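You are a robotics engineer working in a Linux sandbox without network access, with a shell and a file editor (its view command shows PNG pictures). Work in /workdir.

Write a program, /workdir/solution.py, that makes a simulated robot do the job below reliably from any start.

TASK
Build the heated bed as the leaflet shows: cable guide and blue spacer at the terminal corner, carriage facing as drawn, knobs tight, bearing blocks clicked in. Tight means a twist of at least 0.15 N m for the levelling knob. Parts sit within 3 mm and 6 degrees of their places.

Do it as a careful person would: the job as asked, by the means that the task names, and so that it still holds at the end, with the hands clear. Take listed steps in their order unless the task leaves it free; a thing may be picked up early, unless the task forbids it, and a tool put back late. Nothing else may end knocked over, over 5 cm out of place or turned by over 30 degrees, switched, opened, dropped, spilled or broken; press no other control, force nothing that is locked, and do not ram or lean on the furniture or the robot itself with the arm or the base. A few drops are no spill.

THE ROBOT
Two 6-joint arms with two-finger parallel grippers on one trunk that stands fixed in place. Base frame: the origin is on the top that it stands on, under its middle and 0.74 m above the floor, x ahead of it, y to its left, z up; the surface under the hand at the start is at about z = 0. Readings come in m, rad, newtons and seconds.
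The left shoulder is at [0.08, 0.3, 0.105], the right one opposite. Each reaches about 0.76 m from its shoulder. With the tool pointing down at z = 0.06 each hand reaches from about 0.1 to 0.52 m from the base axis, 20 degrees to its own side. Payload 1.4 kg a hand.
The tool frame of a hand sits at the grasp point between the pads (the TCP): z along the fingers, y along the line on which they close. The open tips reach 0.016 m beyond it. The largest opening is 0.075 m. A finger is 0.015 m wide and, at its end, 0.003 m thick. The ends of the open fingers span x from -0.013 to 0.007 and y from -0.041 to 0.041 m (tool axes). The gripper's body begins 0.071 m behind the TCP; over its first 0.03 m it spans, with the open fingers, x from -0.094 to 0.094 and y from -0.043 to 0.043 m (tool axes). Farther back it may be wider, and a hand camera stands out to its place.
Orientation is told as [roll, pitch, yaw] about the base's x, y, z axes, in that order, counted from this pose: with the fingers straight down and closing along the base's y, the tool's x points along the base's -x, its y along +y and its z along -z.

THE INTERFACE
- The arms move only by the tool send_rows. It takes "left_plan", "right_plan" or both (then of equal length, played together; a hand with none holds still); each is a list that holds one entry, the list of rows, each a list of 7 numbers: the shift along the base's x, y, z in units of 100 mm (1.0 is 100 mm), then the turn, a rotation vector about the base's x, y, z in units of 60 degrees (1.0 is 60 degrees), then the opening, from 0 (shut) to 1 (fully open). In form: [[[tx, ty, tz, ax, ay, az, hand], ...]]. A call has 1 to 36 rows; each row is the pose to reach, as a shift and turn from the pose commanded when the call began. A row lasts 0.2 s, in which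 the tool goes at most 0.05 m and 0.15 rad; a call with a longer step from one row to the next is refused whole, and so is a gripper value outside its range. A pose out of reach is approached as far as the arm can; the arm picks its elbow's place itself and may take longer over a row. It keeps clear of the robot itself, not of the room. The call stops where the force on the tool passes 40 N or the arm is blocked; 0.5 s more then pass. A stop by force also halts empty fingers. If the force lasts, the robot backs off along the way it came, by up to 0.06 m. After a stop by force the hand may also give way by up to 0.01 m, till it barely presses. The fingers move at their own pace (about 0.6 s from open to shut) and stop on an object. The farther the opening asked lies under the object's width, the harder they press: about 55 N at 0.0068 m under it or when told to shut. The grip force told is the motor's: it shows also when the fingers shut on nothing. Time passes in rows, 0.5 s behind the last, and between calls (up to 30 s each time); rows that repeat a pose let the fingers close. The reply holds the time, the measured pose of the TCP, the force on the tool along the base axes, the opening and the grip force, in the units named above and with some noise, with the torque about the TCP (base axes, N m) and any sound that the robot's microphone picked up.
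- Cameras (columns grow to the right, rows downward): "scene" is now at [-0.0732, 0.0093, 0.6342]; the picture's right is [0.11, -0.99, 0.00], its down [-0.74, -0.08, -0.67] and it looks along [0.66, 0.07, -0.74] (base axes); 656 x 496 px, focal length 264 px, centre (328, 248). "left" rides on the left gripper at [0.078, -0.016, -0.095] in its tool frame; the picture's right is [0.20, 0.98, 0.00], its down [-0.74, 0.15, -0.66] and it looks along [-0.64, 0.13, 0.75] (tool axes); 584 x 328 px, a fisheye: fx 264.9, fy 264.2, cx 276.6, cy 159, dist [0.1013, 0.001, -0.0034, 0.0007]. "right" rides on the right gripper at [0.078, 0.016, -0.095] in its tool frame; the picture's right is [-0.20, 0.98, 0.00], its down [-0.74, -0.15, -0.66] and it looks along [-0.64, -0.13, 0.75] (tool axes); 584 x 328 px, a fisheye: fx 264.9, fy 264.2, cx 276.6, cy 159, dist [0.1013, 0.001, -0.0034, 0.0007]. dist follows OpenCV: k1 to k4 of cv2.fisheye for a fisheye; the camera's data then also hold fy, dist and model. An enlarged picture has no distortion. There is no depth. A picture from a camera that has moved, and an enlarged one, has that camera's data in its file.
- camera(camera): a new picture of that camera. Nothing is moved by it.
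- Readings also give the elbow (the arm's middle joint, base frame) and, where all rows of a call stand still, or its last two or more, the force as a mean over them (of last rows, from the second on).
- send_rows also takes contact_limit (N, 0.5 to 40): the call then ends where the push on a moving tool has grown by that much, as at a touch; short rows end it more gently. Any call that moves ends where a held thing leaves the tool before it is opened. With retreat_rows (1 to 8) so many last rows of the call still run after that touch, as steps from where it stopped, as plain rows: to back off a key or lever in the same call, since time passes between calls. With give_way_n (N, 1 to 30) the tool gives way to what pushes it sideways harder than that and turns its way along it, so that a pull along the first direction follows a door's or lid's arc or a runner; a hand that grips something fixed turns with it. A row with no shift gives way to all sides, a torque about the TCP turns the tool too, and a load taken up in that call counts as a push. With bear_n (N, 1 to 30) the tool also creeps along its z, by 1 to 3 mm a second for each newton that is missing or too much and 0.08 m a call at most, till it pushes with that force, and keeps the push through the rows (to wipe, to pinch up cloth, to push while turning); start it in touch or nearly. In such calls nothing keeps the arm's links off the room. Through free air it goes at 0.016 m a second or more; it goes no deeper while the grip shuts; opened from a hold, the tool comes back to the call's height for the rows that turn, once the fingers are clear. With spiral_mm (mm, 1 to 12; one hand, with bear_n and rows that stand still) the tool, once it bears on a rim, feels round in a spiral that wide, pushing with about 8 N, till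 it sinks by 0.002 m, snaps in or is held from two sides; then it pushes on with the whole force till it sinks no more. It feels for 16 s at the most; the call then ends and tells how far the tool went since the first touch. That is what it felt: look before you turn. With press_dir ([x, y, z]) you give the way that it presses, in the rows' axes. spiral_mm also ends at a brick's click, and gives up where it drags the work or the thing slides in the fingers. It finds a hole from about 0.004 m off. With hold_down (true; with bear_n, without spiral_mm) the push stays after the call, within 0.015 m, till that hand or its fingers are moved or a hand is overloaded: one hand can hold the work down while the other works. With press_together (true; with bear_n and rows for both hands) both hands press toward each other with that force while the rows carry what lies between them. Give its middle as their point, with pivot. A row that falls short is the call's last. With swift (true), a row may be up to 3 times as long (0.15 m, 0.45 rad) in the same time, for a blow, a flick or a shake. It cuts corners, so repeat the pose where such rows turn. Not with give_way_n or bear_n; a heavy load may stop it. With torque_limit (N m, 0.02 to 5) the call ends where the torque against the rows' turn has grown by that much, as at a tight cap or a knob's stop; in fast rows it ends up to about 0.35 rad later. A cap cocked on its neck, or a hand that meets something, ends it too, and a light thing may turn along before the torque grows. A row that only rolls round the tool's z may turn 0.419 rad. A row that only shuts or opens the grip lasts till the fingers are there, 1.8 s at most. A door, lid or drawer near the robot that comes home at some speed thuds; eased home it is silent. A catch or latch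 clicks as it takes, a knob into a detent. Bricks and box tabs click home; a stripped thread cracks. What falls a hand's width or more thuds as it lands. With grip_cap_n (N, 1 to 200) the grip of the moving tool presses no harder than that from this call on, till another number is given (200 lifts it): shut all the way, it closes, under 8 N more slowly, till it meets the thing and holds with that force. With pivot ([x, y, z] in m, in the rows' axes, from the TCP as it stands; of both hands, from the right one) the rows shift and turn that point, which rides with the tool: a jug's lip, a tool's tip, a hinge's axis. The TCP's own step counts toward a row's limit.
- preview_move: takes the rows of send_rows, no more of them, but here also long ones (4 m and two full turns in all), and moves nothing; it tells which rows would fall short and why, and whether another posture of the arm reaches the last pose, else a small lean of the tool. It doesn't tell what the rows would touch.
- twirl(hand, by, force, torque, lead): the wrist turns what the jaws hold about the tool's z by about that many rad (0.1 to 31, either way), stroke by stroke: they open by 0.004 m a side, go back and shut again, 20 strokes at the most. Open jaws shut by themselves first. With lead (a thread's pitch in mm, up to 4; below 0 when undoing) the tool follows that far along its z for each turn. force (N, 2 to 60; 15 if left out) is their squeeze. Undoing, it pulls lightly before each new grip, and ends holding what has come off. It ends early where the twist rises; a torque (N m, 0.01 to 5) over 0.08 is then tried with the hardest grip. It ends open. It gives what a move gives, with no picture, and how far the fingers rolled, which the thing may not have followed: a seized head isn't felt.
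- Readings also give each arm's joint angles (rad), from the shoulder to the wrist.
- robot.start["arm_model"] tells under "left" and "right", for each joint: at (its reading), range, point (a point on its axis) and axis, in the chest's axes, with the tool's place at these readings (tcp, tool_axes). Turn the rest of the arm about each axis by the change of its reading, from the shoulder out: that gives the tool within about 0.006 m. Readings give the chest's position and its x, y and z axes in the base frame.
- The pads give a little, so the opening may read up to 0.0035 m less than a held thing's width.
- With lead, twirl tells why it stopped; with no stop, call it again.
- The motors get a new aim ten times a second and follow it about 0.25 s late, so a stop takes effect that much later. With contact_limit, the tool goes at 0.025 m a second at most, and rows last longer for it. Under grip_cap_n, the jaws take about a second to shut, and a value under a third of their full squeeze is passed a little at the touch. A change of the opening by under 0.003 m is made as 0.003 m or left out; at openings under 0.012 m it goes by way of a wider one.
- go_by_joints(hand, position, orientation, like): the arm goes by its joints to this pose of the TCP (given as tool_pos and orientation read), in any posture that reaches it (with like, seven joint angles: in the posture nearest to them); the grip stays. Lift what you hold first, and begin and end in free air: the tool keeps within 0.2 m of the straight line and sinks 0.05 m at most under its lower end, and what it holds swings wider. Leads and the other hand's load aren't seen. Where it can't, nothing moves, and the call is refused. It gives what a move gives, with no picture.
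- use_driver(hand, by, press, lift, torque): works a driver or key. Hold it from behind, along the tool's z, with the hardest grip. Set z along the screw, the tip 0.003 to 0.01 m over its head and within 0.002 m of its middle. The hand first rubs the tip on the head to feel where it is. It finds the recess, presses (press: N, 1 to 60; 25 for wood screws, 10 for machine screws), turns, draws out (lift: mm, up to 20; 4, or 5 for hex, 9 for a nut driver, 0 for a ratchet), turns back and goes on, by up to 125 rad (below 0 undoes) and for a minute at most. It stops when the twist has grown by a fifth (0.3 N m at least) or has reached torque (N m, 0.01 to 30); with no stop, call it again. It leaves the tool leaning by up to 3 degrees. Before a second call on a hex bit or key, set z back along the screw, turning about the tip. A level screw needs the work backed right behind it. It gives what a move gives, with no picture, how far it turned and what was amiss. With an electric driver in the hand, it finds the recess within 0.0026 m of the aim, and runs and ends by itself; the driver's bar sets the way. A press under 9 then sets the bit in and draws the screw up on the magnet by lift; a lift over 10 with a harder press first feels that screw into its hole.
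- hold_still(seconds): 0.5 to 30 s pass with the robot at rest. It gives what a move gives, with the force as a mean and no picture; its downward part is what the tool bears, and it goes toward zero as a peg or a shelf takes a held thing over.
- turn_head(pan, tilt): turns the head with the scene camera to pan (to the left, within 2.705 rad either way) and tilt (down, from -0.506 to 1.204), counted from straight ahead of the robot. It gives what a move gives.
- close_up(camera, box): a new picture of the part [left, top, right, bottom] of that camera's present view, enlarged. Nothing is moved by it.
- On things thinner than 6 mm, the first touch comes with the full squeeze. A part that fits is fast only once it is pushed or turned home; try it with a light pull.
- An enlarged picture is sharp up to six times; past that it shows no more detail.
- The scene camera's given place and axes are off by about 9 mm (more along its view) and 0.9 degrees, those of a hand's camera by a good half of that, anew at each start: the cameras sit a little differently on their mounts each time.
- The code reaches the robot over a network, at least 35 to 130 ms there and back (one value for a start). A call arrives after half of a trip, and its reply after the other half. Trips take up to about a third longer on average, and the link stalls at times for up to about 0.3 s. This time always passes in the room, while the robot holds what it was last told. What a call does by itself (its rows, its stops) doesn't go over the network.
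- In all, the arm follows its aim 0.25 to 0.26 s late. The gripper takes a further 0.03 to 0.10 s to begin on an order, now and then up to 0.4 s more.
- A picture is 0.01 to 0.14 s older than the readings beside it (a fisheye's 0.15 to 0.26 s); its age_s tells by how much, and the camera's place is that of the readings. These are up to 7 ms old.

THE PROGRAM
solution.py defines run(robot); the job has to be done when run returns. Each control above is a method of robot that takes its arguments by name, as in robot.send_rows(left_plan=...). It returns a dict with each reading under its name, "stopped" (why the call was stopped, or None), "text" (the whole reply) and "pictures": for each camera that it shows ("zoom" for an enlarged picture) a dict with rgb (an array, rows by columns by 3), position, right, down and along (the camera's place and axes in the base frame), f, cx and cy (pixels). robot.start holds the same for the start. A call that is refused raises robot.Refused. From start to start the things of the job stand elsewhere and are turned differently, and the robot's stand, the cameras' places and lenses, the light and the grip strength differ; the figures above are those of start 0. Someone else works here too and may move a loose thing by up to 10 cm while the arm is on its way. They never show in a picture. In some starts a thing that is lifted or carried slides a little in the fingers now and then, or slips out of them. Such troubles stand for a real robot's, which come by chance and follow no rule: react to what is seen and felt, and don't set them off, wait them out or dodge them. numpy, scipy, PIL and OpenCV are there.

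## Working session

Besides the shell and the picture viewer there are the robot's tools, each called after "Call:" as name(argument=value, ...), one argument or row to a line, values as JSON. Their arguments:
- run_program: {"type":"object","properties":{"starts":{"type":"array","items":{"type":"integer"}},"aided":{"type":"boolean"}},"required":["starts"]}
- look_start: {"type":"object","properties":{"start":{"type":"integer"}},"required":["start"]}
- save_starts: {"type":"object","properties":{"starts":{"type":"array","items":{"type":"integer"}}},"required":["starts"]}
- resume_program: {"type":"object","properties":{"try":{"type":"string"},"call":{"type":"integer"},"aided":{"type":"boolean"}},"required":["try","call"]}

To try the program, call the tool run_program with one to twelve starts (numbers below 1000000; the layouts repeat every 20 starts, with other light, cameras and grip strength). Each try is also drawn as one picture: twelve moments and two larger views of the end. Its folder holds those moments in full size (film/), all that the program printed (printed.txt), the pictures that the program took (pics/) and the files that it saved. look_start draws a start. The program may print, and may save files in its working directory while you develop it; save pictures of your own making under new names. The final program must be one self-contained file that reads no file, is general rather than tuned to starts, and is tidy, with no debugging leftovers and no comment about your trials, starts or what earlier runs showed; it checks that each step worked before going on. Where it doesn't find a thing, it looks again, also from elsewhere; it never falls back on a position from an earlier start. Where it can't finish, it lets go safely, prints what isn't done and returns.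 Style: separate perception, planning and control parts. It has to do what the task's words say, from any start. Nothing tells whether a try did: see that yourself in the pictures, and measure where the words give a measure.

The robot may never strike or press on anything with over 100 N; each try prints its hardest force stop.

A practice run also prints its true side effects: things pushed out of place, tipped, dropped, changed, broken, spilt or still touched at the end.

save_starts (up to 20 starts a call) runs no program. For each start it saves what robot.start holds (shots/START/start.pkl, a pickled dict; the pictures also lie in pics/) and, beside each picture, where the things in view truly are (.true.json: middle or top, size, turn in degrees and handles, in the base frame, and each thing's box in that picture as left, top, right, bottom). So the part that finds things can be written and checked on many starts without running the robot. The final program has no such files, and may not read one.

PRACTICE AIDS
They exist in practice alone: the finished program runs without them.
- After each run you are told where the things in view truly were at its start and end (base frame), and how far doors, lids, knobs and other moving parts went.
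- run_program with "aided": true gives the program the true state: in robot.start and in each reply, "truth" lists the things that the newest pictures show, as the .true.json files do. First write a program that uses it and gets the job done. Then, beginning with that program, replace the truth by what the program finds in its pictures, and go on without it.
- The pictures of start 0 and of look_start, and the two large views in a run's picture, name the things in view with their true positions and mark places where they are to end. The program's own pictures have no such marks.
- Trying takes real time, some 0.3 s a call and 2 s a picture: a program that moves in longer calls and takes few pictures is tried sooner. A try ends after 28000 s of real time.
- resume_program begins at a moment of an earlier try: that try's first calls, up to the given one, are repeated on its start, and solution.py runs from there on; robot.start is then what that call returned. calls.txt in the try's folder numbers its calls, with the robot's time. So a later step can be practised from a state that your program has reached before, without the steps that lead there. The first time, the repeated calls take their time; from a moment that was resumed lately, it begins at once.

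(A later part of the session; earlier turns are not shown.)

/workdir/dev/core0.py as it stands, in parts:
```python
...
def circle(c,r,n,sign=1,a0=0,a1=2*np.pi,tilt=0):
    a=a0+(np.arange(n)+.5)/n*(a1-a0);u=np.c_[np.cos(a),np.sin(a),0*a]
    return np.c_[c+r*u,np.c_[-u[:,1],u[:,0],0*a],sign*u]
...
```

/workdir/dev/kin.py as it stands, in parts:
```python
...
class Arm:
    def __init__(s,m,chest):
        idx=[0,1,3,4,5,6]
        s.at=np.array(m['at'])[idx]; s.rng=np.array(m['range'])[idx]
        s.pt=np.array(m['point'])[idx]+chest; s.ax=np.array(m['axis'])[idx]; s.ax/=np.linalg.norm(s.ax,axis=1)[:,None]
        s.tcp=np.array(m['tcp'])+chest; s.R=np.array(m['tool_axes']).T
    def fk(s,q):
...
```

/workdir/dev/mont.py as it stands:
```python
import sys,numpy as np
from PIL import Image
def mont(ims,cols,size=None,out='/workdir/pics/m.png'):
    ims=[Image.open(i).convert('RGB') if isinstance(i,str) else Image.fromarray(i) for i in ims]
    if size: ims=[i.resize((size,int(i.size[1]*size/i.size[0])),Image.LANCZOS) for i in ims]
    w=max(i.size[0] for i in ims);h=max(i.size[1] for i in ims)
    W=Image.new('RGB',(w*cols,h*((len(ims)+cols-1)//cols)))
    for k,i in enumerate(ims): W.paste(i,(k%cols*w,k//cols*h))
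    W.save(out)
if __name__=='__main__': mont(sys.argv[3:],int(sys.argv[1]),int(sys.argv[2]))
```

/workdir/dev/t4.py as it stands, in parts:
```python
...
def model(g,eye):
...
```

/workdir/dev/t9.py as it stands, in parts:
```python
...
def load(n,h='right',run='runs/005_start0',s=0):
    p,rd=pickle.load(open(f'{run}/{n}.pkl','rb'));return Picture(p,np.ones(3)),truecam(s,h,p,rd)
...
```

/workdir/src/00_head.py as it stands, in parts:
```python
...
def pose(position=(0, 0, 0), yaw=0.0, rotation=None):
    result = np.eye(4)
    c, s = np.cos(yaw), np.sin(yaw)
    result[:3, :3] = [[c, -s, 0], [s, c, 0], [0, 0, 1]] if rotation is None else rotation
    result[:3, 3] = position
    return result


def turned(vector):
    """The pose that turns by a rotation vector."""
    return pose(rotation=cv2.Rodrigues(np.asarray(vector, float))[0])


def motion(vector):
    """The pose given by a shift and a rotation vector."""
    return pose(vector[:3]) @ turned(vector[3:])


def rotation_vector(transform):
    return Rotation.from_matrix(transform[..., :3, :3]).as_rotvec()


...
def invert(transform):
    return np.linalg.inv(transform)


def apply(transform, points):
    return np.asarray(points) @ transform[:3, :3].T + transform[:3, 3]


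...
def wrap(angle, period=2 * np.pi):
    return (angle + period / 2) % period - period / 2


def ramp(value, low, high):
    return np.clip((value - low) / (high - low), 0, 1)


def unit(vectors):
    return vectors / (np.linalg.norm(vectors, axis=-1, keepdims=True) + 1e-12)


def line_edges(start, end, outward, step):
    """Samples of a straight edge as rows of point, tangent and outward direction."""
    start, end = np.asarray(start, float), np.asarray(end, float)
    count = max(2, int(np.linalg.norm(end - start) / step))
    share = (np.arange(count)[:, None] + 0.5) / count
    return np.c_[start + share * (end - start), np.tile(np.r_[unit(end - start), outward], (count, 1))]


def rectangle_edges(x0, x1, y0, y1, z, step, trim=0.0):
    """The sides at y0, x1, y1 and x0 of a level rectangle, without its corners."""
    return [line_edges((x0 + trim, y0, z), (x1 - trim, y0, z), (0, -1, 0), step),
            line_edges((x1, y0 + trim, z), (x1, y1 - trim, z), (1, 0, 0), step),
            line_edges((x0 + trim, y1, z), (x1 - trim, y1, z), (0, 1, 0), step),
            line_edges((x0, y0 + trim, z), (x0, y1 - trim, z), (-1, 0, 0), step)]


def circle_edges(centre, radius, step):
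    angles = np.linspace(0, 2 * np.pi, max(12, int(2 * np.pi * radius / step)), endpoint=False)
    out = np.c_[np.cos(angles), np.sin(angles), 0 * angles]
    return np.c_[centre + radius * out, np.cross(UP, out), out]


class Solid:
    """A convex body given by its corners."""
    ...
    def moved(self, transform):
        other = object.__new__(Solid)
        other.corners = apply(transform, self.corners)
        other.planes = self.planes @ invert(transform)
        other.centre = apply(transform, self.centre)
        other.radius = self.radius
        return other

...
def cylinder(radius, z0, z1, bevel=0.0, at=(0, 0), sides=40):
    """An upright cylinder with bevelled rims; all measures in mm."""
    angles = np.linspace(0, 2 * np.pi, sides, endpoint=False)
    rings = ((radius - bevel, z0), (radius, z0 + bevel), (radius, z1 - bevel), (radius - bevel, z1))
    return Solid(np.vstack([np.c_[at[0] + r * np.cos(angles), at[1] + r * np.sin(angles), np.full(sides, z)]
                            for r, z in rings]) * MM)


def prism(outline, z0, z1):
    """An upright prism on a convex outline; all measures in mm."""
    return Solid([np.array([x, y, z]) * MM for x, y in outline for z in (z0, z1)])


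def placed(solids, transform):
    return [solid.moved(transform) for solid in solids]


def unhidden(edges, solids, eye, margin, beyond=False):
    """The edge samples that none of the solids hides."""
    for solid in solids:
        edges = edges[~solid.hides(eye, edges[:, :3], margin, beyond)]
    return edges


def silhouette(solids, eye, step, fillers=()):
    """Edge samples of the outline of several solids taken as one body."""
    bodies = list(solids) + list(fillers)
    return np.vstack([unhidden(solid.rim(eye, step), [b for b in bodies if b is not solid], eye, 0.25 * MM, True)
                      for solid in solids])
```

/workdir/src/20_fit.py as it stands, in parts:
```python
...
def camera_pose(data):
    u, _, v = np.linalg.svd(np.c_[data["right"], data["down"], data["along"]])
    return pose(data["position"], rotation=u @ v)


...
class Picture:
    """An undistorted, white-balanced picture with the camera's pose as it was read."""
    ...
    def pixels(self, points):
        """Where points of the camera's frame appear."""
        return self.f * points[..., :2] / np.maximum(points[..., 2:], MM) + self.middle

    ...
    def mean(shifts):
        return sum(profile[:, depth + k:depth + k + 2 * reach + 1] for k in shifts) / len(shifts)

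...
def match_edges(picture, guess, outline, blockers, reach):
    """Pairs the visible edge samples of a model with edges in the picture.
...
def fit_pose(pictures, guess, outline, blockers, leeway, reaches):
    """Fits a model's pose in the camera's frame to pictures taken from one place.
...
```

View /workdir/pics/m.png

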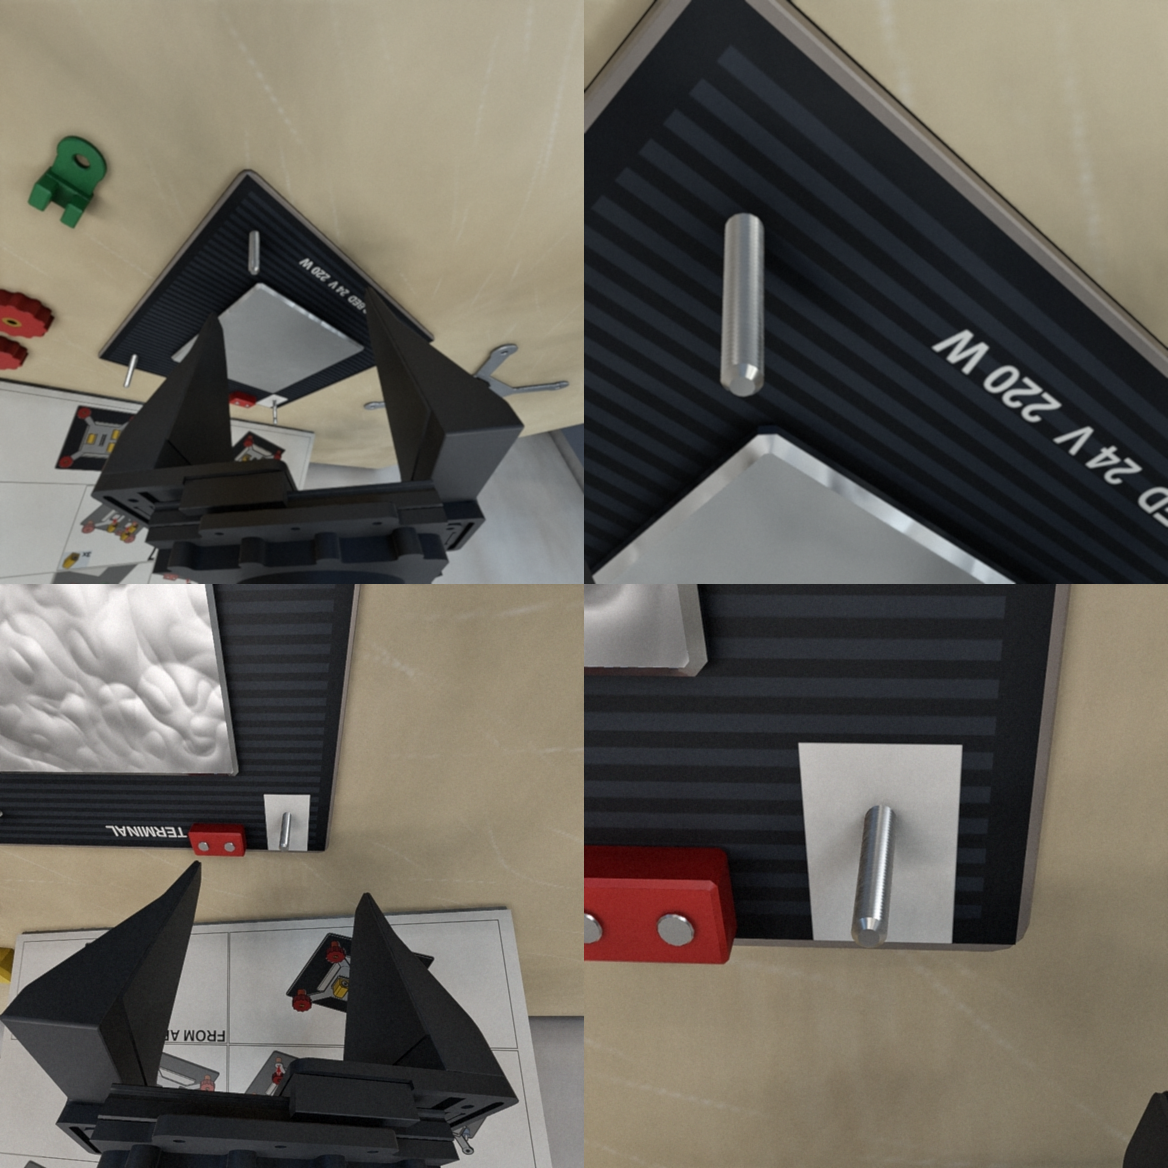

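```bash
cd /workdir && cat > src/10_models.py <<'EOF'


# ----------------------------------------------------------------------------
# Models
# ----------------------------------------------------------------------------

def paint(hue, spread, saturation):
    """A test that gives 1 for colours of this hue (in degrees) and saturation, else 0."""
    def likeness(rgb):
        red, green, blue = rgb[..., 0], rgb[..., 1], rgb[..., 2]
        top = np.maximum(np.maximum(red, green), blue)
        strength = (top - np.minimum(np.minimum(red, green), blue)) / (top + 4)
        angle = np.arctan2(3 ** 0.5 * (green - blue), 2 * red - green - blue) / DEG
        return (ramp(strength, saturation - 0.07, saturation + 0.07) * ramp(top, 15, 30)
                * ramp(spread - abs(wrap(angle - hue, 360)), -3, 3))
    return likeness


RED, ORANGE, YELLOW = paint(0, 12, 0.55), paint(17, 11, 0.55), paint(46, 14, 0.55)
GREEN, BLUE, BRASS = paint(145, 40, 0.3), paint(222, 25, 0.47), paint(42, 18, 0.45)


def warmth(rgb):
    return (rgb[..., 0] - rgb[..., 2]) / (rgb.max(-1) + 4)


def brightening(inner, outer):
    return np.log((outer.mean(-1) + 8) / (inner.mean(-1) + 8))


def darker(inner, outer):
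    return ramp(brightening(inner, outer), 0.2, 0.6)


def lighter(inner, outer):
    return darker(outer, inner)


def black_inside(inner, outer):
    return darker(inner, outer) * ramp(inner.mean(-1), 85, 65)


def black_on_table(inner, outer):
    return black_inside(inner, outer) * ramp(warmth(outer), 0.05, 0.12)


def grey_on_black(inner, outer):
    return black_inside(outer, inner) * ramp(warmth(inner), 0.2, 0.12)


def grey_on_other(inner, outer):
    on_table = ramp(warmth(outer) - warmth(inner), 0.08, 0.18) * ramp(inner.mean(-1), 35, 55)
    return np.maximum(on_table, grey_on_black(inner, outer))


def stripe(inner, outer):
    return ramp(brightening(outer, inner), 0.04, 0.12) * ramp(inner.mean(-1), 95, 75)


class Shape:
    """A kind of part: its solids, its colour and the turn after which it looks the same."""

    def __init__(self, name, solids, colour=None, period=2 * np.pi, hole=None, fillers=()):
        self.name, self.colour, self.period, self.hole = name, colour, period, hole
        self.solids, self.fillers = list(solids), list(fillers)
        self.corners = np.vstack([solid.corners for solid in self.solids])
        self.hull = Solid(self.corners)
        self.centre = (self.corners.min(0) + self.corners.max(0)) / 2
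        self.height = self.corners[:, 2].max()
        self.radius = np.linalg.norm(self.corners - self.centre, axis=1).max()

    def step(self, eye, f):
        """The spacing of edge samples that comes to some four pixels."""
        return 4 * np.linalg.norm(eye - self.centre) / f

    def outline(self, eye, f, reach):
        """The edges seen from the eye, in groups of samples, colour test and weight."""
        def leaves(inner, outer):
            return self.colour(inner) * (1 - self.colour(outer))

        step = self.step(eye, f)
        groups = [(silhouette(self.solids, eye, step, self.fillers), leaves, 1.0)]
        if self.hole and reach < self.hole[0] * 4 / step and eye[2] > self.hole[1]:
            radius, height, test = self.hole
            groups.append((unhidden(circle_edges(height * UP, radius, step), self.solids[1:], eye, -MM), test, 0.5))
        return groups


STUD_PITCH, STUD_TOP, BED_TOP = 85 * MM, 34 * MM, 4 * MM
STUDS = np.array([(-1, 1, 0), (1, 1, 0), (1, -1, 0), (-1, -1, 0)]) * STUD_PITCH
POCKETS = np.array([(-36, 24, 3), (-36, -24, 3), (36, 0, 3)]) * MM
POCKET_DEPTH = 6 * MM


class Bed(Shape):
    """The bed as it lies; the first stud is the one at the terminal corner."""

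    def __init__(self):
        self.studs = [cylinder(2.5, 4, 34, 0.9, stud[:2] / MM, 12) for stud in STUDS]
        self.raised = [box(-62, 62, -62, 62, 4, 9.5), box(-63, -29, 92, 111, 4, 16)]
        super().__init__("heated bed", [box(-110, 110, -110, 110, 0, 4)] + self.raised + self.studs)
        step = 2.5 * MM
        self.decal = np.vstack(rectangle_edges(*np.array([-108, 108, -108, 108, 4]) * MM, step, 3 * MM))
        self.pad = np.vstack(rectangle_edges(*np.array([-62, 62, -62, 62, 7]) * MM, 2 * step, 4 * MM))
        sides = rectangle_edges(*np.array([-97.2, -72.9, 72.9, 108, 4]) * MM, step / 2, 2 * MM)
        self.patch = np.vstack([sides[0], sides[1], sides[3]])
        lines = [(2.537 + 5.21 * k + 1.32 * side, side) for k in range(-20, 20) for side in (-1, 1)]
        stripes = np.vstack([line_edges((-0.1, y * MM, BED_TOP), (0.1, y * MM, BED_TOP), (0, side, 0), 8 * MM)
                             for y, side in lines])
        x, y = stripes[:, 0] / MM, stripes[:, 1] / MM
        printed = ((abs(x) < 57) & (abs(y) > 84)) | ((x < -70) & (y > 70))
        self.stripes = stripes[~printed & (np.maximum(abs(x), abs(y)) > 66)]

    def outline(self, eye, f, reach):
        def flat(edges):
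            return unhidden(edges, self.raised + self.studs, eye, MM)

        groups = [(flat(self.decal), black_on_table if reach > 8 else black_inside, 1.0)]
        if reach > 5:
            return groups + [(self.pad, grey_on_black, 0.5)]
        sights = self.stripes[:, :3] - eye
        widths = 2.6 * MM * f * np.hypot(sights[:, 0], sights[:, 2]) / (sights ** 2).sum(1)
        shafts = np.vstack([stud.rim(eye, 1.5 * MM) for stud in self.studs])
        shafts = shafts[(abs(shafts[:, 5]) > 0.99) & (np.linalg.norm(shafts[:, :3] - eye, axis=1) < f * 0.5 * MM)]
        return groups + [(flat(self.patch), grey_on_black, 1.0), (shafts, grey_on_black, 0.5),
                         (flat(self.stripes[widths > reach + 1]), stripe, 0.5)]


class Carriage(Shape):
    def __init__(self):
        self.plate = [box(-54.45, 54.45, -49.5, 49.5, 0, 3)]
        for stud in STUDS:
            self.plate.append(box(50, 120, -8.55, 8.55, 0, 3).moved(pose(yaw=np.arctan2(stud[1], stud[0]))))
            self.plate.append(cylinder(11.35, 0, 3, at=stud[:2] / MM, sides=24))
        self.clamp = box(-7.6, 7.6, -21.7, 21.7, 2.4, 28, 0.6)
        self.frames = [box(-14.3, 14.3, -19.3, 19.3, 0, 6).moved(pose(pocket)) for pocket in POCKETS]
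        super().__init__("carriage", self.plate + self.frames + [self.clamp])

    def outline(self, eye, f, reach):
        step, black = self.step(eye, f), self.frames + [self.clamp]
        groups = [(unhidden(silhouette(self.plate, eye, 1.5 * step), black, eye, 0.3 * MM), grey_on_other, 1.0),
                  (silhouette(black, eye, step), black_inside, 1.0)]
        if reach * step / 4 > 3 * MM:
            return groups
        insides = []
        for x, y, z in POCKETS:
            floor, rim = (rectangle_edges(x - a, x + a, y - b, y + b, z + h, step, 4 * MM)
                          for a, b, h in np.array([(11.4, 16.3, 0), (11.85, 16.75, 5.9)]) * MM)
            insides += [low if (eye - low[0, :3]) @ low[0, 6:] < 0 else high for low, high in zip(floor, rim)]
        return groups + [(unhidden(np.vstack(insides), [self.clamp], eye, 0.5 * MM), grey_on_black, 1.0)]


def brass_on_red(inner, outer):
    return BRASS(inner) * RED(outer)


def make_knob():
    lobe = prism([(20, 0), (19.76, 1.58), (19.76, -1.58), (17.7, 3.09), (17.7, -3.09)], 0, 13)
    return Shape("knob", [lobe.moved(pose(yaw=k * 30 * DEG)) for k in range(12)], RED, 30 * DEG,
                 (5.2 * MM, 13 * MM, brass_on_red), [cylinder(18.4, 0, 13, sides=24)])


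def make_guide():
    prongs = [box(3 * side, 9 * side, 13, 26, 3, 17, 0.8) for side in (-1, 1)]
    solids = [cylinder(9, 0, 4.2, 0.8), box(-8, 8, 0, 15, 0, 4.2, 0.8), box(-9, 9, 13, 26, 0, 8, 0.8)] + prongs
    return Shape("cable guide", solids, GREEN, hole=None)


def make_spacer(name, height, colour):
    return Shape(name, [cylinder(8, 0, height, 0.6)], colour, 0.0, (2.93 * MM, (height - 0.6) * MM, darker))


def make_block():
    section = ((11, 0), (11, 20.9), (6.6, 26))
    corners = [(x * side, y, z) for x, z in section for side in (-1, 1) for y in (-16, 16)]
    return Shape("bearing block", [Solid(np.array(corners) * MM)], YELLOW, np.pi)


BED, CARRIAGE, KNOB, GUIDE, BLOCK = Bed(), Carriage(), make_knob(), make_guide(), make_block()
SHORT_SPACER, TALL_SPACER = make_spacer("blue spacer", 14, BLUE), make_spacer("orange spacer", 18, ORANGE)

FINGER_TIP = 16 * MM
# Cross-sections of a finger from its tip back: z, least x, greatest x and thickness, in mm in the tool's frame.
FINGER_SECTIONS = ((16, -5, 6, 3), (0, -20, 6.5, 6), (-20, -37, 6.5, 14), (-35, -50, 6.5, 22), (-55, -90, 6.5, 36))
FINGER = [Solid(np.array([(x, y, z) for z, x0, x1, thickness in pair for x in (x0, x1) for y in (0, thickness)]) * MM)
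          for pair in zip(FINGER_SECTIONS, FINGER_SECTIONS[1:])]
PALM = box(-100, 12, -50, 50, -95, -42)
WRIST = [box(-80, -8, -36, 36, -220, -95), box(0, 100, -40, 40, -125, -80)]


def fingers(width):
    """The solids of the fingers and the palm in the tool's frame, for an opening."""
    sides = [pose([0, side * width / 2, 0], rotation=np.diag([1, side, 1])) for side in (-1, 1)]
    stretch = np.diag([1, 1 + width / (100 * MM), 1, 1])
    return [solid.moved(side) for side in sides for solid in FINGER] + [Solid(apply(stretch, PALM.corners))]
EOF
cat > src/40_arm.py <<'EOF'


# ----------------------------------------------------------------------------
# Planning
# ----------------------------------------------------------------------------

JOINTS = [0, 1, 3, 4, 5, 6]
FINGERS_DOWN = np.diag([-1.0, 1.0, -1.0])
JOINT_MARGIN = 0.07


def tool_pose(position, yaw, tilt):
    """The fingers point down and lean by tilt toward the heading yaw; they close across it."""
    return pose(position, yaw) @ turned([0, -tilt, 0]) @ pose(rotation=FINGERS_DOWN)


def tool_yaw(tool):
    return np.arctan2(-tool[..., 0, 1], tool[..., 1, 1])


class Arm:
    """The kinematics of one arm, as it reads and as it truly is.

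    The true tool is the read one with an offset on each joint and on the arm's
    base; the camera has an offset on its mount.  All are found by calibrate.
    """

    SPREADS = np.repeat([0.05, 5 * MM, 0.007, 20 * MM, 0.01], [6, 3, 3, 3, 3])

    def __init__(self, model, chest, mount):
        self.home, self.limits = np.array(model["at"])[JOINTS], np.array(model["range"])[JOINTS]
        self.points = np.array(model["point"])[JOINTS] + chest
        self.axes = unit(np.array(model["axis"])[JOINTS])
        self.tool = pose(np.array(model["tcp"]) + chest, rotation=np.array(model["tool_axes"]).T)
        self.tool[:3, :3] = Rotation.from_matrix(self.tool[:3, :3]).as_matrix()
        self.foot = self.points[0] * [1, 1, 0]
        self.read_mount = mount
        self.set_errors(np.zeros(18))

    def set_errors(self, errors):
        self.errors = errors
        self.offsets, self.base = errors[:6], motion(errors[12:])
        self.mount = self.read_mount @ motion(errors[6:12])

    def links(self, joints):
        """How each link has moved from its home, for rows of joint angles."""
        moves, current = [], np.eye(4)
        for point, axis, angle in zip(self.points, self.axes, np.moveaxis(joints - self.home, -1, 0)):
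            cross = np.cross(np.eye(3), axis)
            angle = np.asarray(angle)[..., None, None]
            turn = np.eye(3) + np.sin(angle) * cross + (1 - np.cos(angle)) * (cross @ cross)
            step = np.zeros(turn.shape[:-2] + (4, 4))
            step[..., :3, :3], step[..., :3, 3], step[..., 3, 3] = turn, point - turn @ point, 1
            current = current @ step
            moves.append(current)
        return np.stack(moves, -3)

    def read_tool(self, joints):
        return self.links(joints)[..., -1, :, :] @ self.tool

    def true_tool(self, joints):
        return self.base @ self.read_tool(joints + self.offsets)

    def skeleton(self, joints):
        """The points on the joints' axes, from the base out."""
        moves = self.base @ self.links(joints + self.offsets)
        return np.einsum("...kij,kj->...ki", moves[..., :3, :3], self.points) + moves[..., :3, 3]

    def solve(self, tools, seed=None):
        """The readings that bring the true tool to each pose, and how far they stay inside their ranges."""
        goals = invert(self.base) @ np.reshape(tools, (-1, 4, 4))
        if seed is None:
            joints = np.tile(self.home, (len(goals), 1))
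            away = goals[:, :3, 3] - self.foot
            joints[:, 0] = np.arctan2(away[:, 1], away[:, 0])
            joints[:, 5] = wrap(joints[:, 0] - tool_yaw(goals))
        else:
            joints = np.broadcast_to(seed + self.offsets, (len(goals), 6)).copy()
        for _ in range(25):
            moves = self.links(joints)
            tool = moves[:, -1] @ self.tool
            miss = np.c_[goals[:, :3, 3] - tool[:, :3, 3], 0.2 * rotation_vector(goals @ tool.transpose(0, 2, 1))]
            if abs(miss).max() < 1e-6:
                break
            axes = np.einsum("nkij,kj->nki", moves[..., :3, :3], self.axes)
            points = np.einsum("nkij,kj->nki", moves[..., :3, :3], self.points) + moves[..., :3, 3]
            columns = np.concatenate([np.cross(axes, tool[:, None, :3, 3] - points), 0.2 * axes], -1)
            step = np.linalg.solve(columns @ columns.transpose(0, 2, 1) + 1e-5 * np.eye(6), columns @ miss[..., None])
            joints += step[..., 0] / np.maximum(1, abs(step).max(1) / 0.4)
        joints -= self.offsets
        room = np.minimum(joints - self.limits[:, 0], self.limits[:, 1] - joints)
        # The arm is stretched straight well before the elbow's range ends.
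        room[:, 2] = np.minimum(room[:, 2], ELBOW_STRAIGHT - joints[:, 2])
        return joints, np.where(np.linalg.norm(miss, axis=1) < 0.2 * MM, room.min(1), -1.0)

    def calibrate(self, views):
        """Fits the errors to views, each of joint readings and the camera's true pose."""
        joints, cameras = (np.array(column) for column in zip(*views))

        def misfit(scaled):
            self.set_errors(scaled * self.SPREADS)
            gaps = invert(self.true_tool(joints) @ self.mount) @ cameras
            return np.c_[gaps[:, :3, 3] / (0.7 * MM), rotation_vector(gaps) / (0.2 * DEG)]

        def residuals(scaled):
            values = misfit(scaled).ravel()
            return np.r_[values / (1 + (values / 2) ** 2) ** 0.25, scaled]

        return np.linalg.norm(misfit(least_squares(residuals, self.errors / self.SPREADS).x), axis=1)
EOF
cat > dev/lib.py <<'EOF'
import sys,glob,pickle,json,time
sys.path.insert(0,'/workdir/dev')
from mont import mont
for _f in sorted(glob.glob('/workdir/src/*.py')): exec(compile(open(_f).read(),_f,'exec'))
np.set_printoptions(precision=2,suppress=True,linewidth=170)
def startof(s): return pickle.load(open(f'/workdir/shots/{s}/start.pkl','rb'))
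def truthof(s): return json.load(open(f'/workdir/shots/{s}/pics/000_scene.true.json'))['things']
def readtool(rd,h): return pose(rd[h+'_tool_pos'],rotation=Rotation.from_euler('xyz',rd[h+'_orientation']).as_matrix()@FINGERS_DOWN)
def armof(st,h): return Arm(st['arm_model'][h],np.array(st['chest position']),invert(readtool(st,h))@camera_pose(st['pictures'][h]))
def overlay(pic,T,outline,blockers=(),reach=3,im=None):
    im=pic.rgb.clip(0,255).astype('u1').copy() if im is None else im
    m=match_edges(pic,T,outline,list(blockers),reach)
    for r in m:
        u=pic.pixels(apply(T,r[:3]));e=abs((u-r[3:5])@r[5:7])
        cv2.circle(im,tuple(u.round().astype(int)),1,(0,255,0) if r[7]>0 and e<1.2 else (255,0,255),-1)
    return im
EOF
sed -i 's/^JOINT_MARGIN = 0.07/JOINT_MARGIN = 0.07\nELBOW_STRAIGHT = 2.85/' src/40_arm.py
cat > dev/t11.py <<'EOF'
from lib import *
ims=[]
for s,(run,c,yaw) in enumerate((('runs/004_start0',[.337,.079,0],-98),('runs/004_start1',[.351,.042,0],-91))):
    st=startof(s);B=pose(c,yaw*DEG)
    for h in('right','left'):
        A=armof(st,h);V=[];t=time.time();S=[]
        for k in range(24):
            p,rd=pickle.load(open(f'{run}/{h}{k:02d}.pkl','rb'));pic=Picture(p,np.ones(3))
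            q=np.array(rd[h+'_joint angles'])[JOINTS]
            bl=placed(fingers(rd[h+'_gripper_width']),invert(A.mount))
            f=fit_pose([pic],invert(pic.read_pose)@B,BED.outline,bl,[.02,.02,.02,.06,.06,.06],(50,35,20,10,6,4,3,2))
            V.append((q,B@invert(f.pose)));S.append(f.support)
            if k==3: ims.append(overlay(pic,f.pose,BED.outline,bl))
        print('fit s',(time.time()-t)/24,np.array(S));t=time.time()
        print(A.calibrate(V),A.errors[:6]/DEG,A.errors[6:9]/MM,A.errors[12:15]/MM,time.time()-t)
        t=time.time();Q=np.array([v[0] for v in V]);q2,room=A.solve(A.true_tool(Q));print(abs(q2-Q).max(),room.min(),time.time()-t)
mont(ims,2)
for q3 in(2.5,2.7,2.8,2.9,3.0):
    k=A.skeleton(np.array([0,1,q3,0,1.57,0]));print(q3,np.linalg.norm(k[3]-k[1]))
EOF
cd /workdir && PYTHONPATH=dev python3 dev/t11.py
```

```text
Traceback (most recent call last):
  File "/workdir/dev/t11.py", line 1, in <module>
    from lib import *
  File "/workdir/dev/lib.py", line 4, in <module>
    for _f in sorted(glob.glob('/workdir/src/*.py')): exec(compile(open(_f).read(),_f,'exec'))
                                                      ~~~~^^^^^^^^^^^^^^^^^^^^^^^^^^^^^^^^^^^^
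  File "/workdir/src/00_head.py", line 18, in <module>
    import cv2
ModuleNotFoundError: No module named 'cv2'
```

View /workdir/pics/m.png

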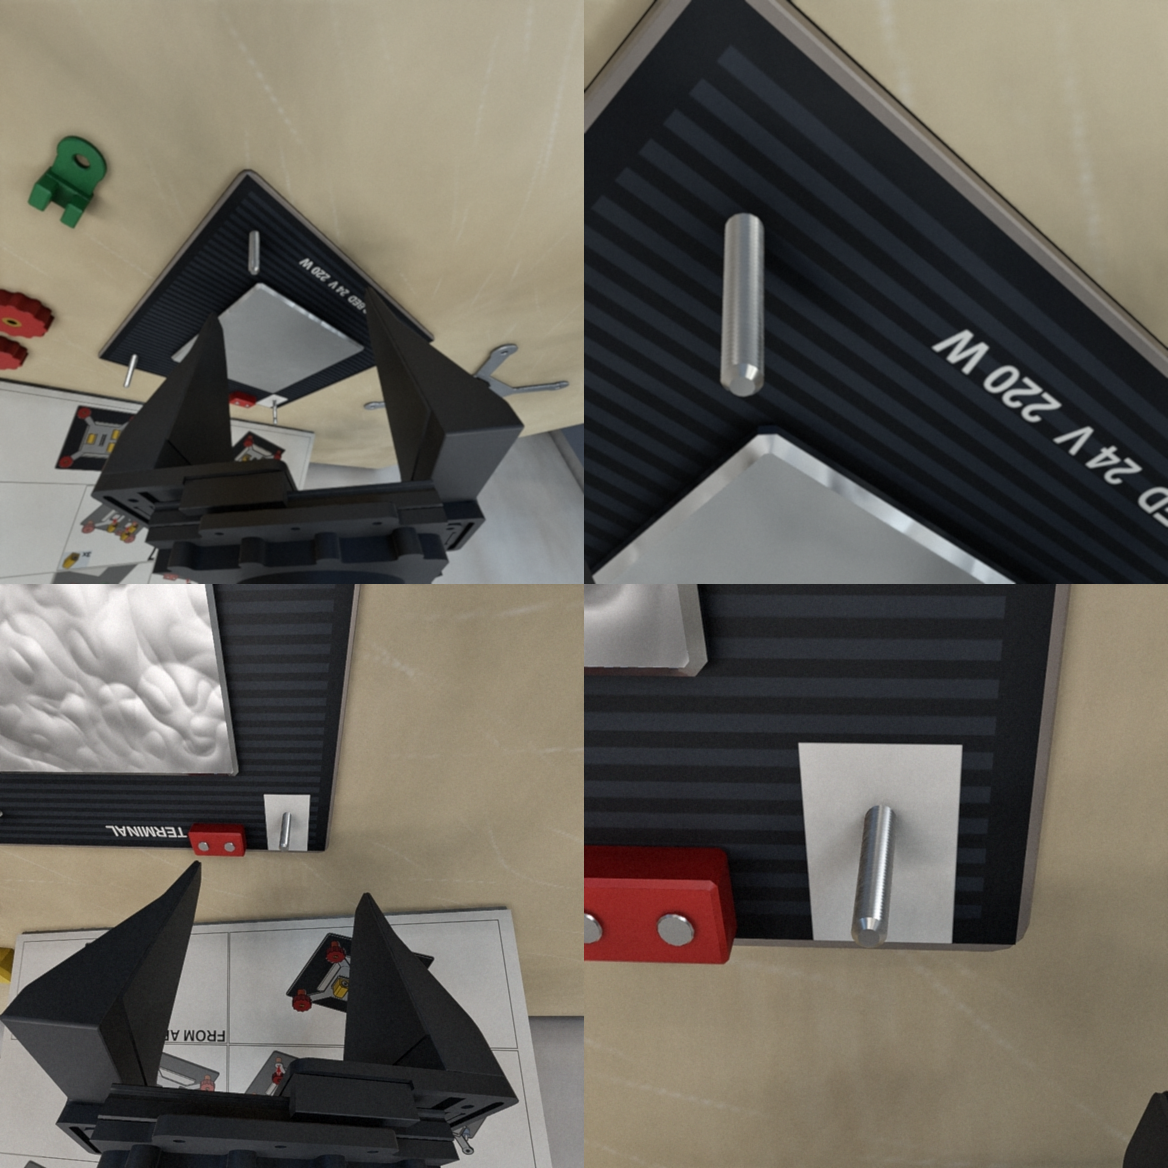

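```bash
cd /workdir && python3 dev/t11.py
```

```text
fit s 0.08148394028345744 [0.97 0.98 0.98 0.96 0.98 0.98 0.99 1.   0.96 0.98 0.96 0.97 0.96 0.97 0.96 0.96 0.99 0.96 0.99 0.96 0.96 0.98 0.96 0.95]
[2.47 2.06 1.69 2.37 2.12 1.28 1.93 2.32 3.77 2.23 0.92 2.09 1.49 1.86 3.34 1.39 1.55 2.52 1.43 1.47 2.16 1.34 1.78 1.62] [ 0.18  0.85  0.36 -4.79  0.75  2.61] [-2.6  -1.17 -7.74] [-19.12  -2.65  -0.64] 0.10081768035888672
5.582619776678399e-06 0.21088811258585927 0.004228830337524414
fit s 0.07557687163352966 [1.   0.98 0.99 0.99 0.98 0.97 0.99 0.98 0.95 0.99 0.98 0.97 0.98 0.99 1.   0.97 0.98 1.   0.99 0.98 0.99 1.   0.98 0.98]
[1.94 0.77 1.82 2.05 1.02 0.79 1.08 2.13 2.1  1.14 2.37 2.04 1.71 1.28 1.78 1.38 1.94 2.52 1.58 2.1  2.19 1.96 0.6  0.76] [-0.    0.34  0.8  -0.13 -0.88 -0.57] [1.76 5.69 3.81] [ 4.69  0.83 -3.54] 0.09203696250915527
6.283185220896533 -3.4866949452787064 0.011388540267944336
fit s 0.0839423139890035 [0.98 0.98 0.97 0.97 0.96 0.99 1.   0.96 0.97 0.98 0.97 0.95 0.96 0.97 0.96 0.98 0.98 0.95 1.   0.97 0.98 0.96 0.99 1.  ]
[1.1  1.62 1.34 1.4  4.1  2.14 1.16 1.66 1.84 2.03 1.05 1.33 1.2  2.54 1.22 1.18 1.7  1.1  1.61 1.19 2.05 1.36 2.35 1.71] [-0.84  0.18  0.64  0.11 -1.54  0.25] [1.81 1.51 1.17] [ 1.26 -1.86 -0.74] 0.07792401313781738
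3.188021561850718e-06 0.1068898193173542 0.0038177967071533203
fit s 0.08077466487884521 [1.   0.98 0.97 0.99 0.99 1.   0.92 0.98 0.99 1.   0.98 0.98 0.97 1.   1.   0.97 0.98 1.   0.98 0.98 1.   0.97 0.97 0.99]
[2.66 1.97 1.73 2.9  0.7  1.51 1.66 2.28 1.44 1.44 1.99 2.05 1.58 1.22 1.47 1.72 2.18 2.91 1.54 1.06 1.75 1.28 1.38 2.28] [-0.01 -0.3   0.32  1.39 -1.24  1.56] [ 1.53 -1.02  1.03] [ 9.02  3.1  -6.29] 0.10763025283813477
6.283185168936789 -3.5346934358724513 0.009464502334594727
2.5 0.21921743617438408
2.7 0.17155282023247198
2.8 0.14707247370325036
2.9 0.12225475833964358
3.0 0.09718485252278915
```

View /workdir/pics/m.png

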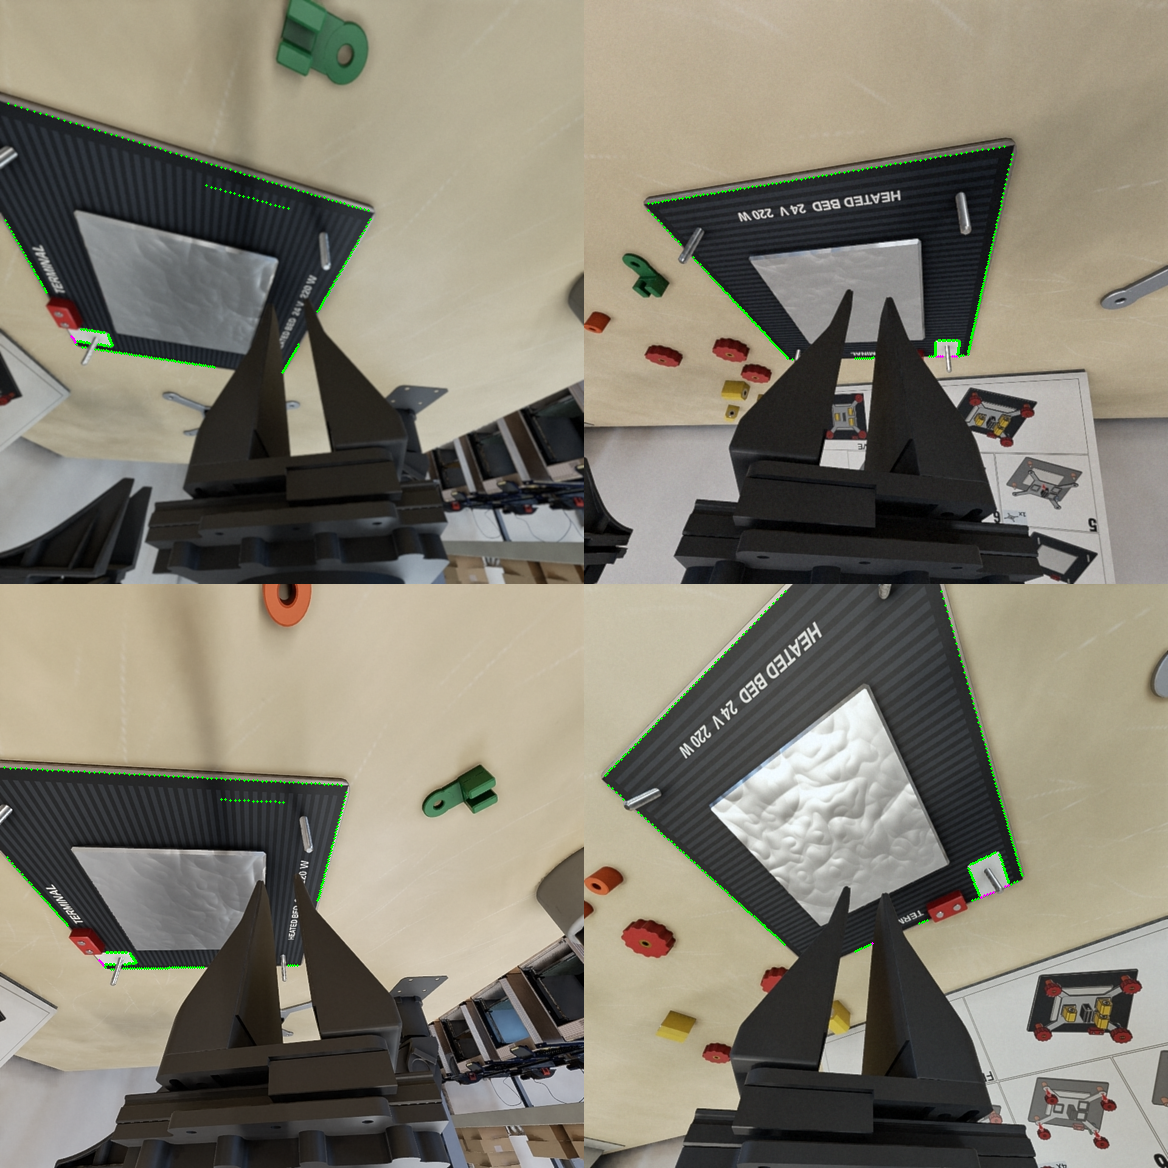

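```bash
cd /workdir && python3 - <<'EOF'
import re
s=open('src/40_arm.py').read()
s=s.replace("\nELBOW_STRAIGHT = 2.85","\nLEAST_ELBOW_BEND = 0.45")
s=s.replace("""        joints -= self.offsets
        room = np.minimum(joints - self.limits[:, 0], self.limits[:, 1] - joints)
        # The arm is stretched straight well before the elbow's range ends.
        room[:, 2] = np.minimum(room[:, 2], ELBOW_STRAIGHT - joints[:, 2])
""","""        middles = self.limits.mean(1)
        joints = middles + wrap(joints - self.offsets - middles)
        room = np.minimum(joints - self.limits[:, 0], self.limits[:, 1] - joints)
        room[:, 2] = np.minimum(room[:, 2], joints[:, 2] - LEAST_ELBOW_BEND)
""")
open('src/40_arm.py','w').write(s)
EOF
cat > dev/t12.py <<'EOF'
from lib import *
A=armof(startof(0),'right')
for q3 in(0.035,.1,.2,.3,.4,.5,.7,1):
    k=A.skeleton(np.array([0,1,q3,0,1.57,0]));print(q3,np.linalg.norm(k[3]-k[1]))
rs=np.arange(.05,.7,.005)
for z in(.015,.045,.07,.1):
  for tilt in(-20,-10,0,10,15,20,25,30):
    out=[]
    for y in(0,30,60,90,110):
        T=np.array([tool_pose(A.foot+[r,0,z],y*DEG,tilt*DEG) for r in rs]);q,room=A.solve(T);ok=room>.05
        out.append('%.2f-%.2f'%(rs[ok].min(),rs[ok].max()) if ok.any() else '    -    ')
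    print(z,'%3d'%tilt,*out)
EOF
python3 dev/t12.py; sed -n 1,12p runs/006_start0/calls.txt; python3 -c "
import pickle;L=pickle.load(open('runs/006_start0/log.pkl','rb'));print(L[3][1])"
```

```text
0.035 0.5135159057063607
0.1 0.5149616441092585
0.2 0.5161240414458965
0.3 0.5159970683070375
0.4 0.5145810425555759
0.5 0.5118795090851681
0.7 0.5026501735898327
1 0.47943743179215015
0.015 -20 0.05-0.34 0.05-0.36 0.05-0.42 0.05-0.49 0.05-0.54
0.015 -10 0.05-0.40 0.05-0.42 0.05-0.45 0.05-0.50 0.05-0.53
0.015   0 0.05-0.46 0.05-0.46 0.05-0.48 0.05-0.50 0.05-0.52
0.015  10 0.05-0.50 0.05-0.50 0.05-0.50 0.05-0.50 0.05-0.50
0.015  15 0.05-0.52 0.05-0.52 0.05-0.51 0.05-0.50 0.05-0.48
0.015  20 0.05-0.54 0.05-0.54 0.05-0.52 0.05-0.50 0.21-0.47
0.015  25 0.05-0.57 0.05-0.56 0.05-0.53 0.07-0.50     -    
0.015  30 0.07-0.59 0.06-0.58 0.06-0.54 0.11-0.49     -    
0.045 -20 0.05-0.31 0.05-0.33 0.05-0.39 0.05-0.48 0.05-0.53
0.045 -10 0.05-0.38 0.05-0.39 0.05-0.43 0.05-0.48 0.05-0.52
0.045   0 0.05-0.44 0.05-0.45 0.05-0.46 0.05-0.49 0.05-0.50
0.045  10 0.05-0.49 0.05-0.49 0.05-0.49 0.05-0.48 0.06-0.48
0.045  15 0.05-0.51 0.05-0.51 0.05-0.50 0.06-0.48 0.07-0.46
0.045  20 0.05-0.53 0.05-0.53 0.05-0.51 0.07-0.48 0.21-0.45
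0.045  25 0.05-0.56 0.05-0.55 0.06-0.52 0.07-0.48     -    
0.045  30 0.05-0.58 0.07-0.57 0.07-0.53 0.11-0.47     -    
0.07 -20 0.05-0.28 0.05-0.30 0.05-0.37 0.05-0.46 0.05-0.52
0.07 -10 0.05-0.36 0.05-0.37 0.05-0.41 0.05-0.47 0.06-0.50
0.07   0 0.05-0.43 0.05-0.43 0.05-0.45 0.05-0.47 0.07-0.48
0.07  10 0.05-0.48 0.05-0.48 0.05-0.48 0.06-0.47 0.08-0.45
0.07  15 0.05-0.50 0.05-0.50 0.05-0.49 0.07-0.46 0.09-0.44
0.07  20 0.05-0.52 0.05-0.52 0.06-0.50 0.08-0.46 0.21-0.42
0.07  25 0.05-0.55 0.06-0.54 0.07-0.51 0.09-0.46     -    
0.07  30 0.05-0.57 0.07-0.56 0.08-0.52 0.11-0.45     -    
0.1 -20 0.07-0.21 0.07-0.24 0.08-0.32 0.09-0.43 0.10-0.50
0.1 -10 0.06-0.31 0.06-0.33 0.07-0.37 0.08-0.44 0.10-0.48
0.1   0 0.05-0.40 0.06-0.40 0.07-0.42 0.08-0.44 0.10-0.45
0.1  10 0.05-0.46 0.05-0.46 0.07-0.45 0.09-0.44 0.11-0.42
0.1  15 0.05-0.49 0.06-0.48 0.07-0.47 0.10-0.43 0.13-0.40
0.1  20 0.05-0.51 0.06-0.50 0.08-0.49 0.11-0.43 0.21-0.37
0.1  25 0.05-0.53 0.07-0.52 0.09-0.50 0.12-0.42     -    
0.1  30 0.05-0.56 0.07-0.54 0.10-0.51 0.14-0.42     -    
1 2.8 s send_rows
2 3.5 s send_rows
3 4.3 s send_rows
4 5.1 s send_rows
5 5.8 s send_rows
6 6.7 s send_rows
7 7.5 s send_rows
8 8.2 s send_rows
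9 9.0 s send_rows
10 9.8 s send_rows
11 10.5 s send_rows
12 11.3 s send_rows
0
```

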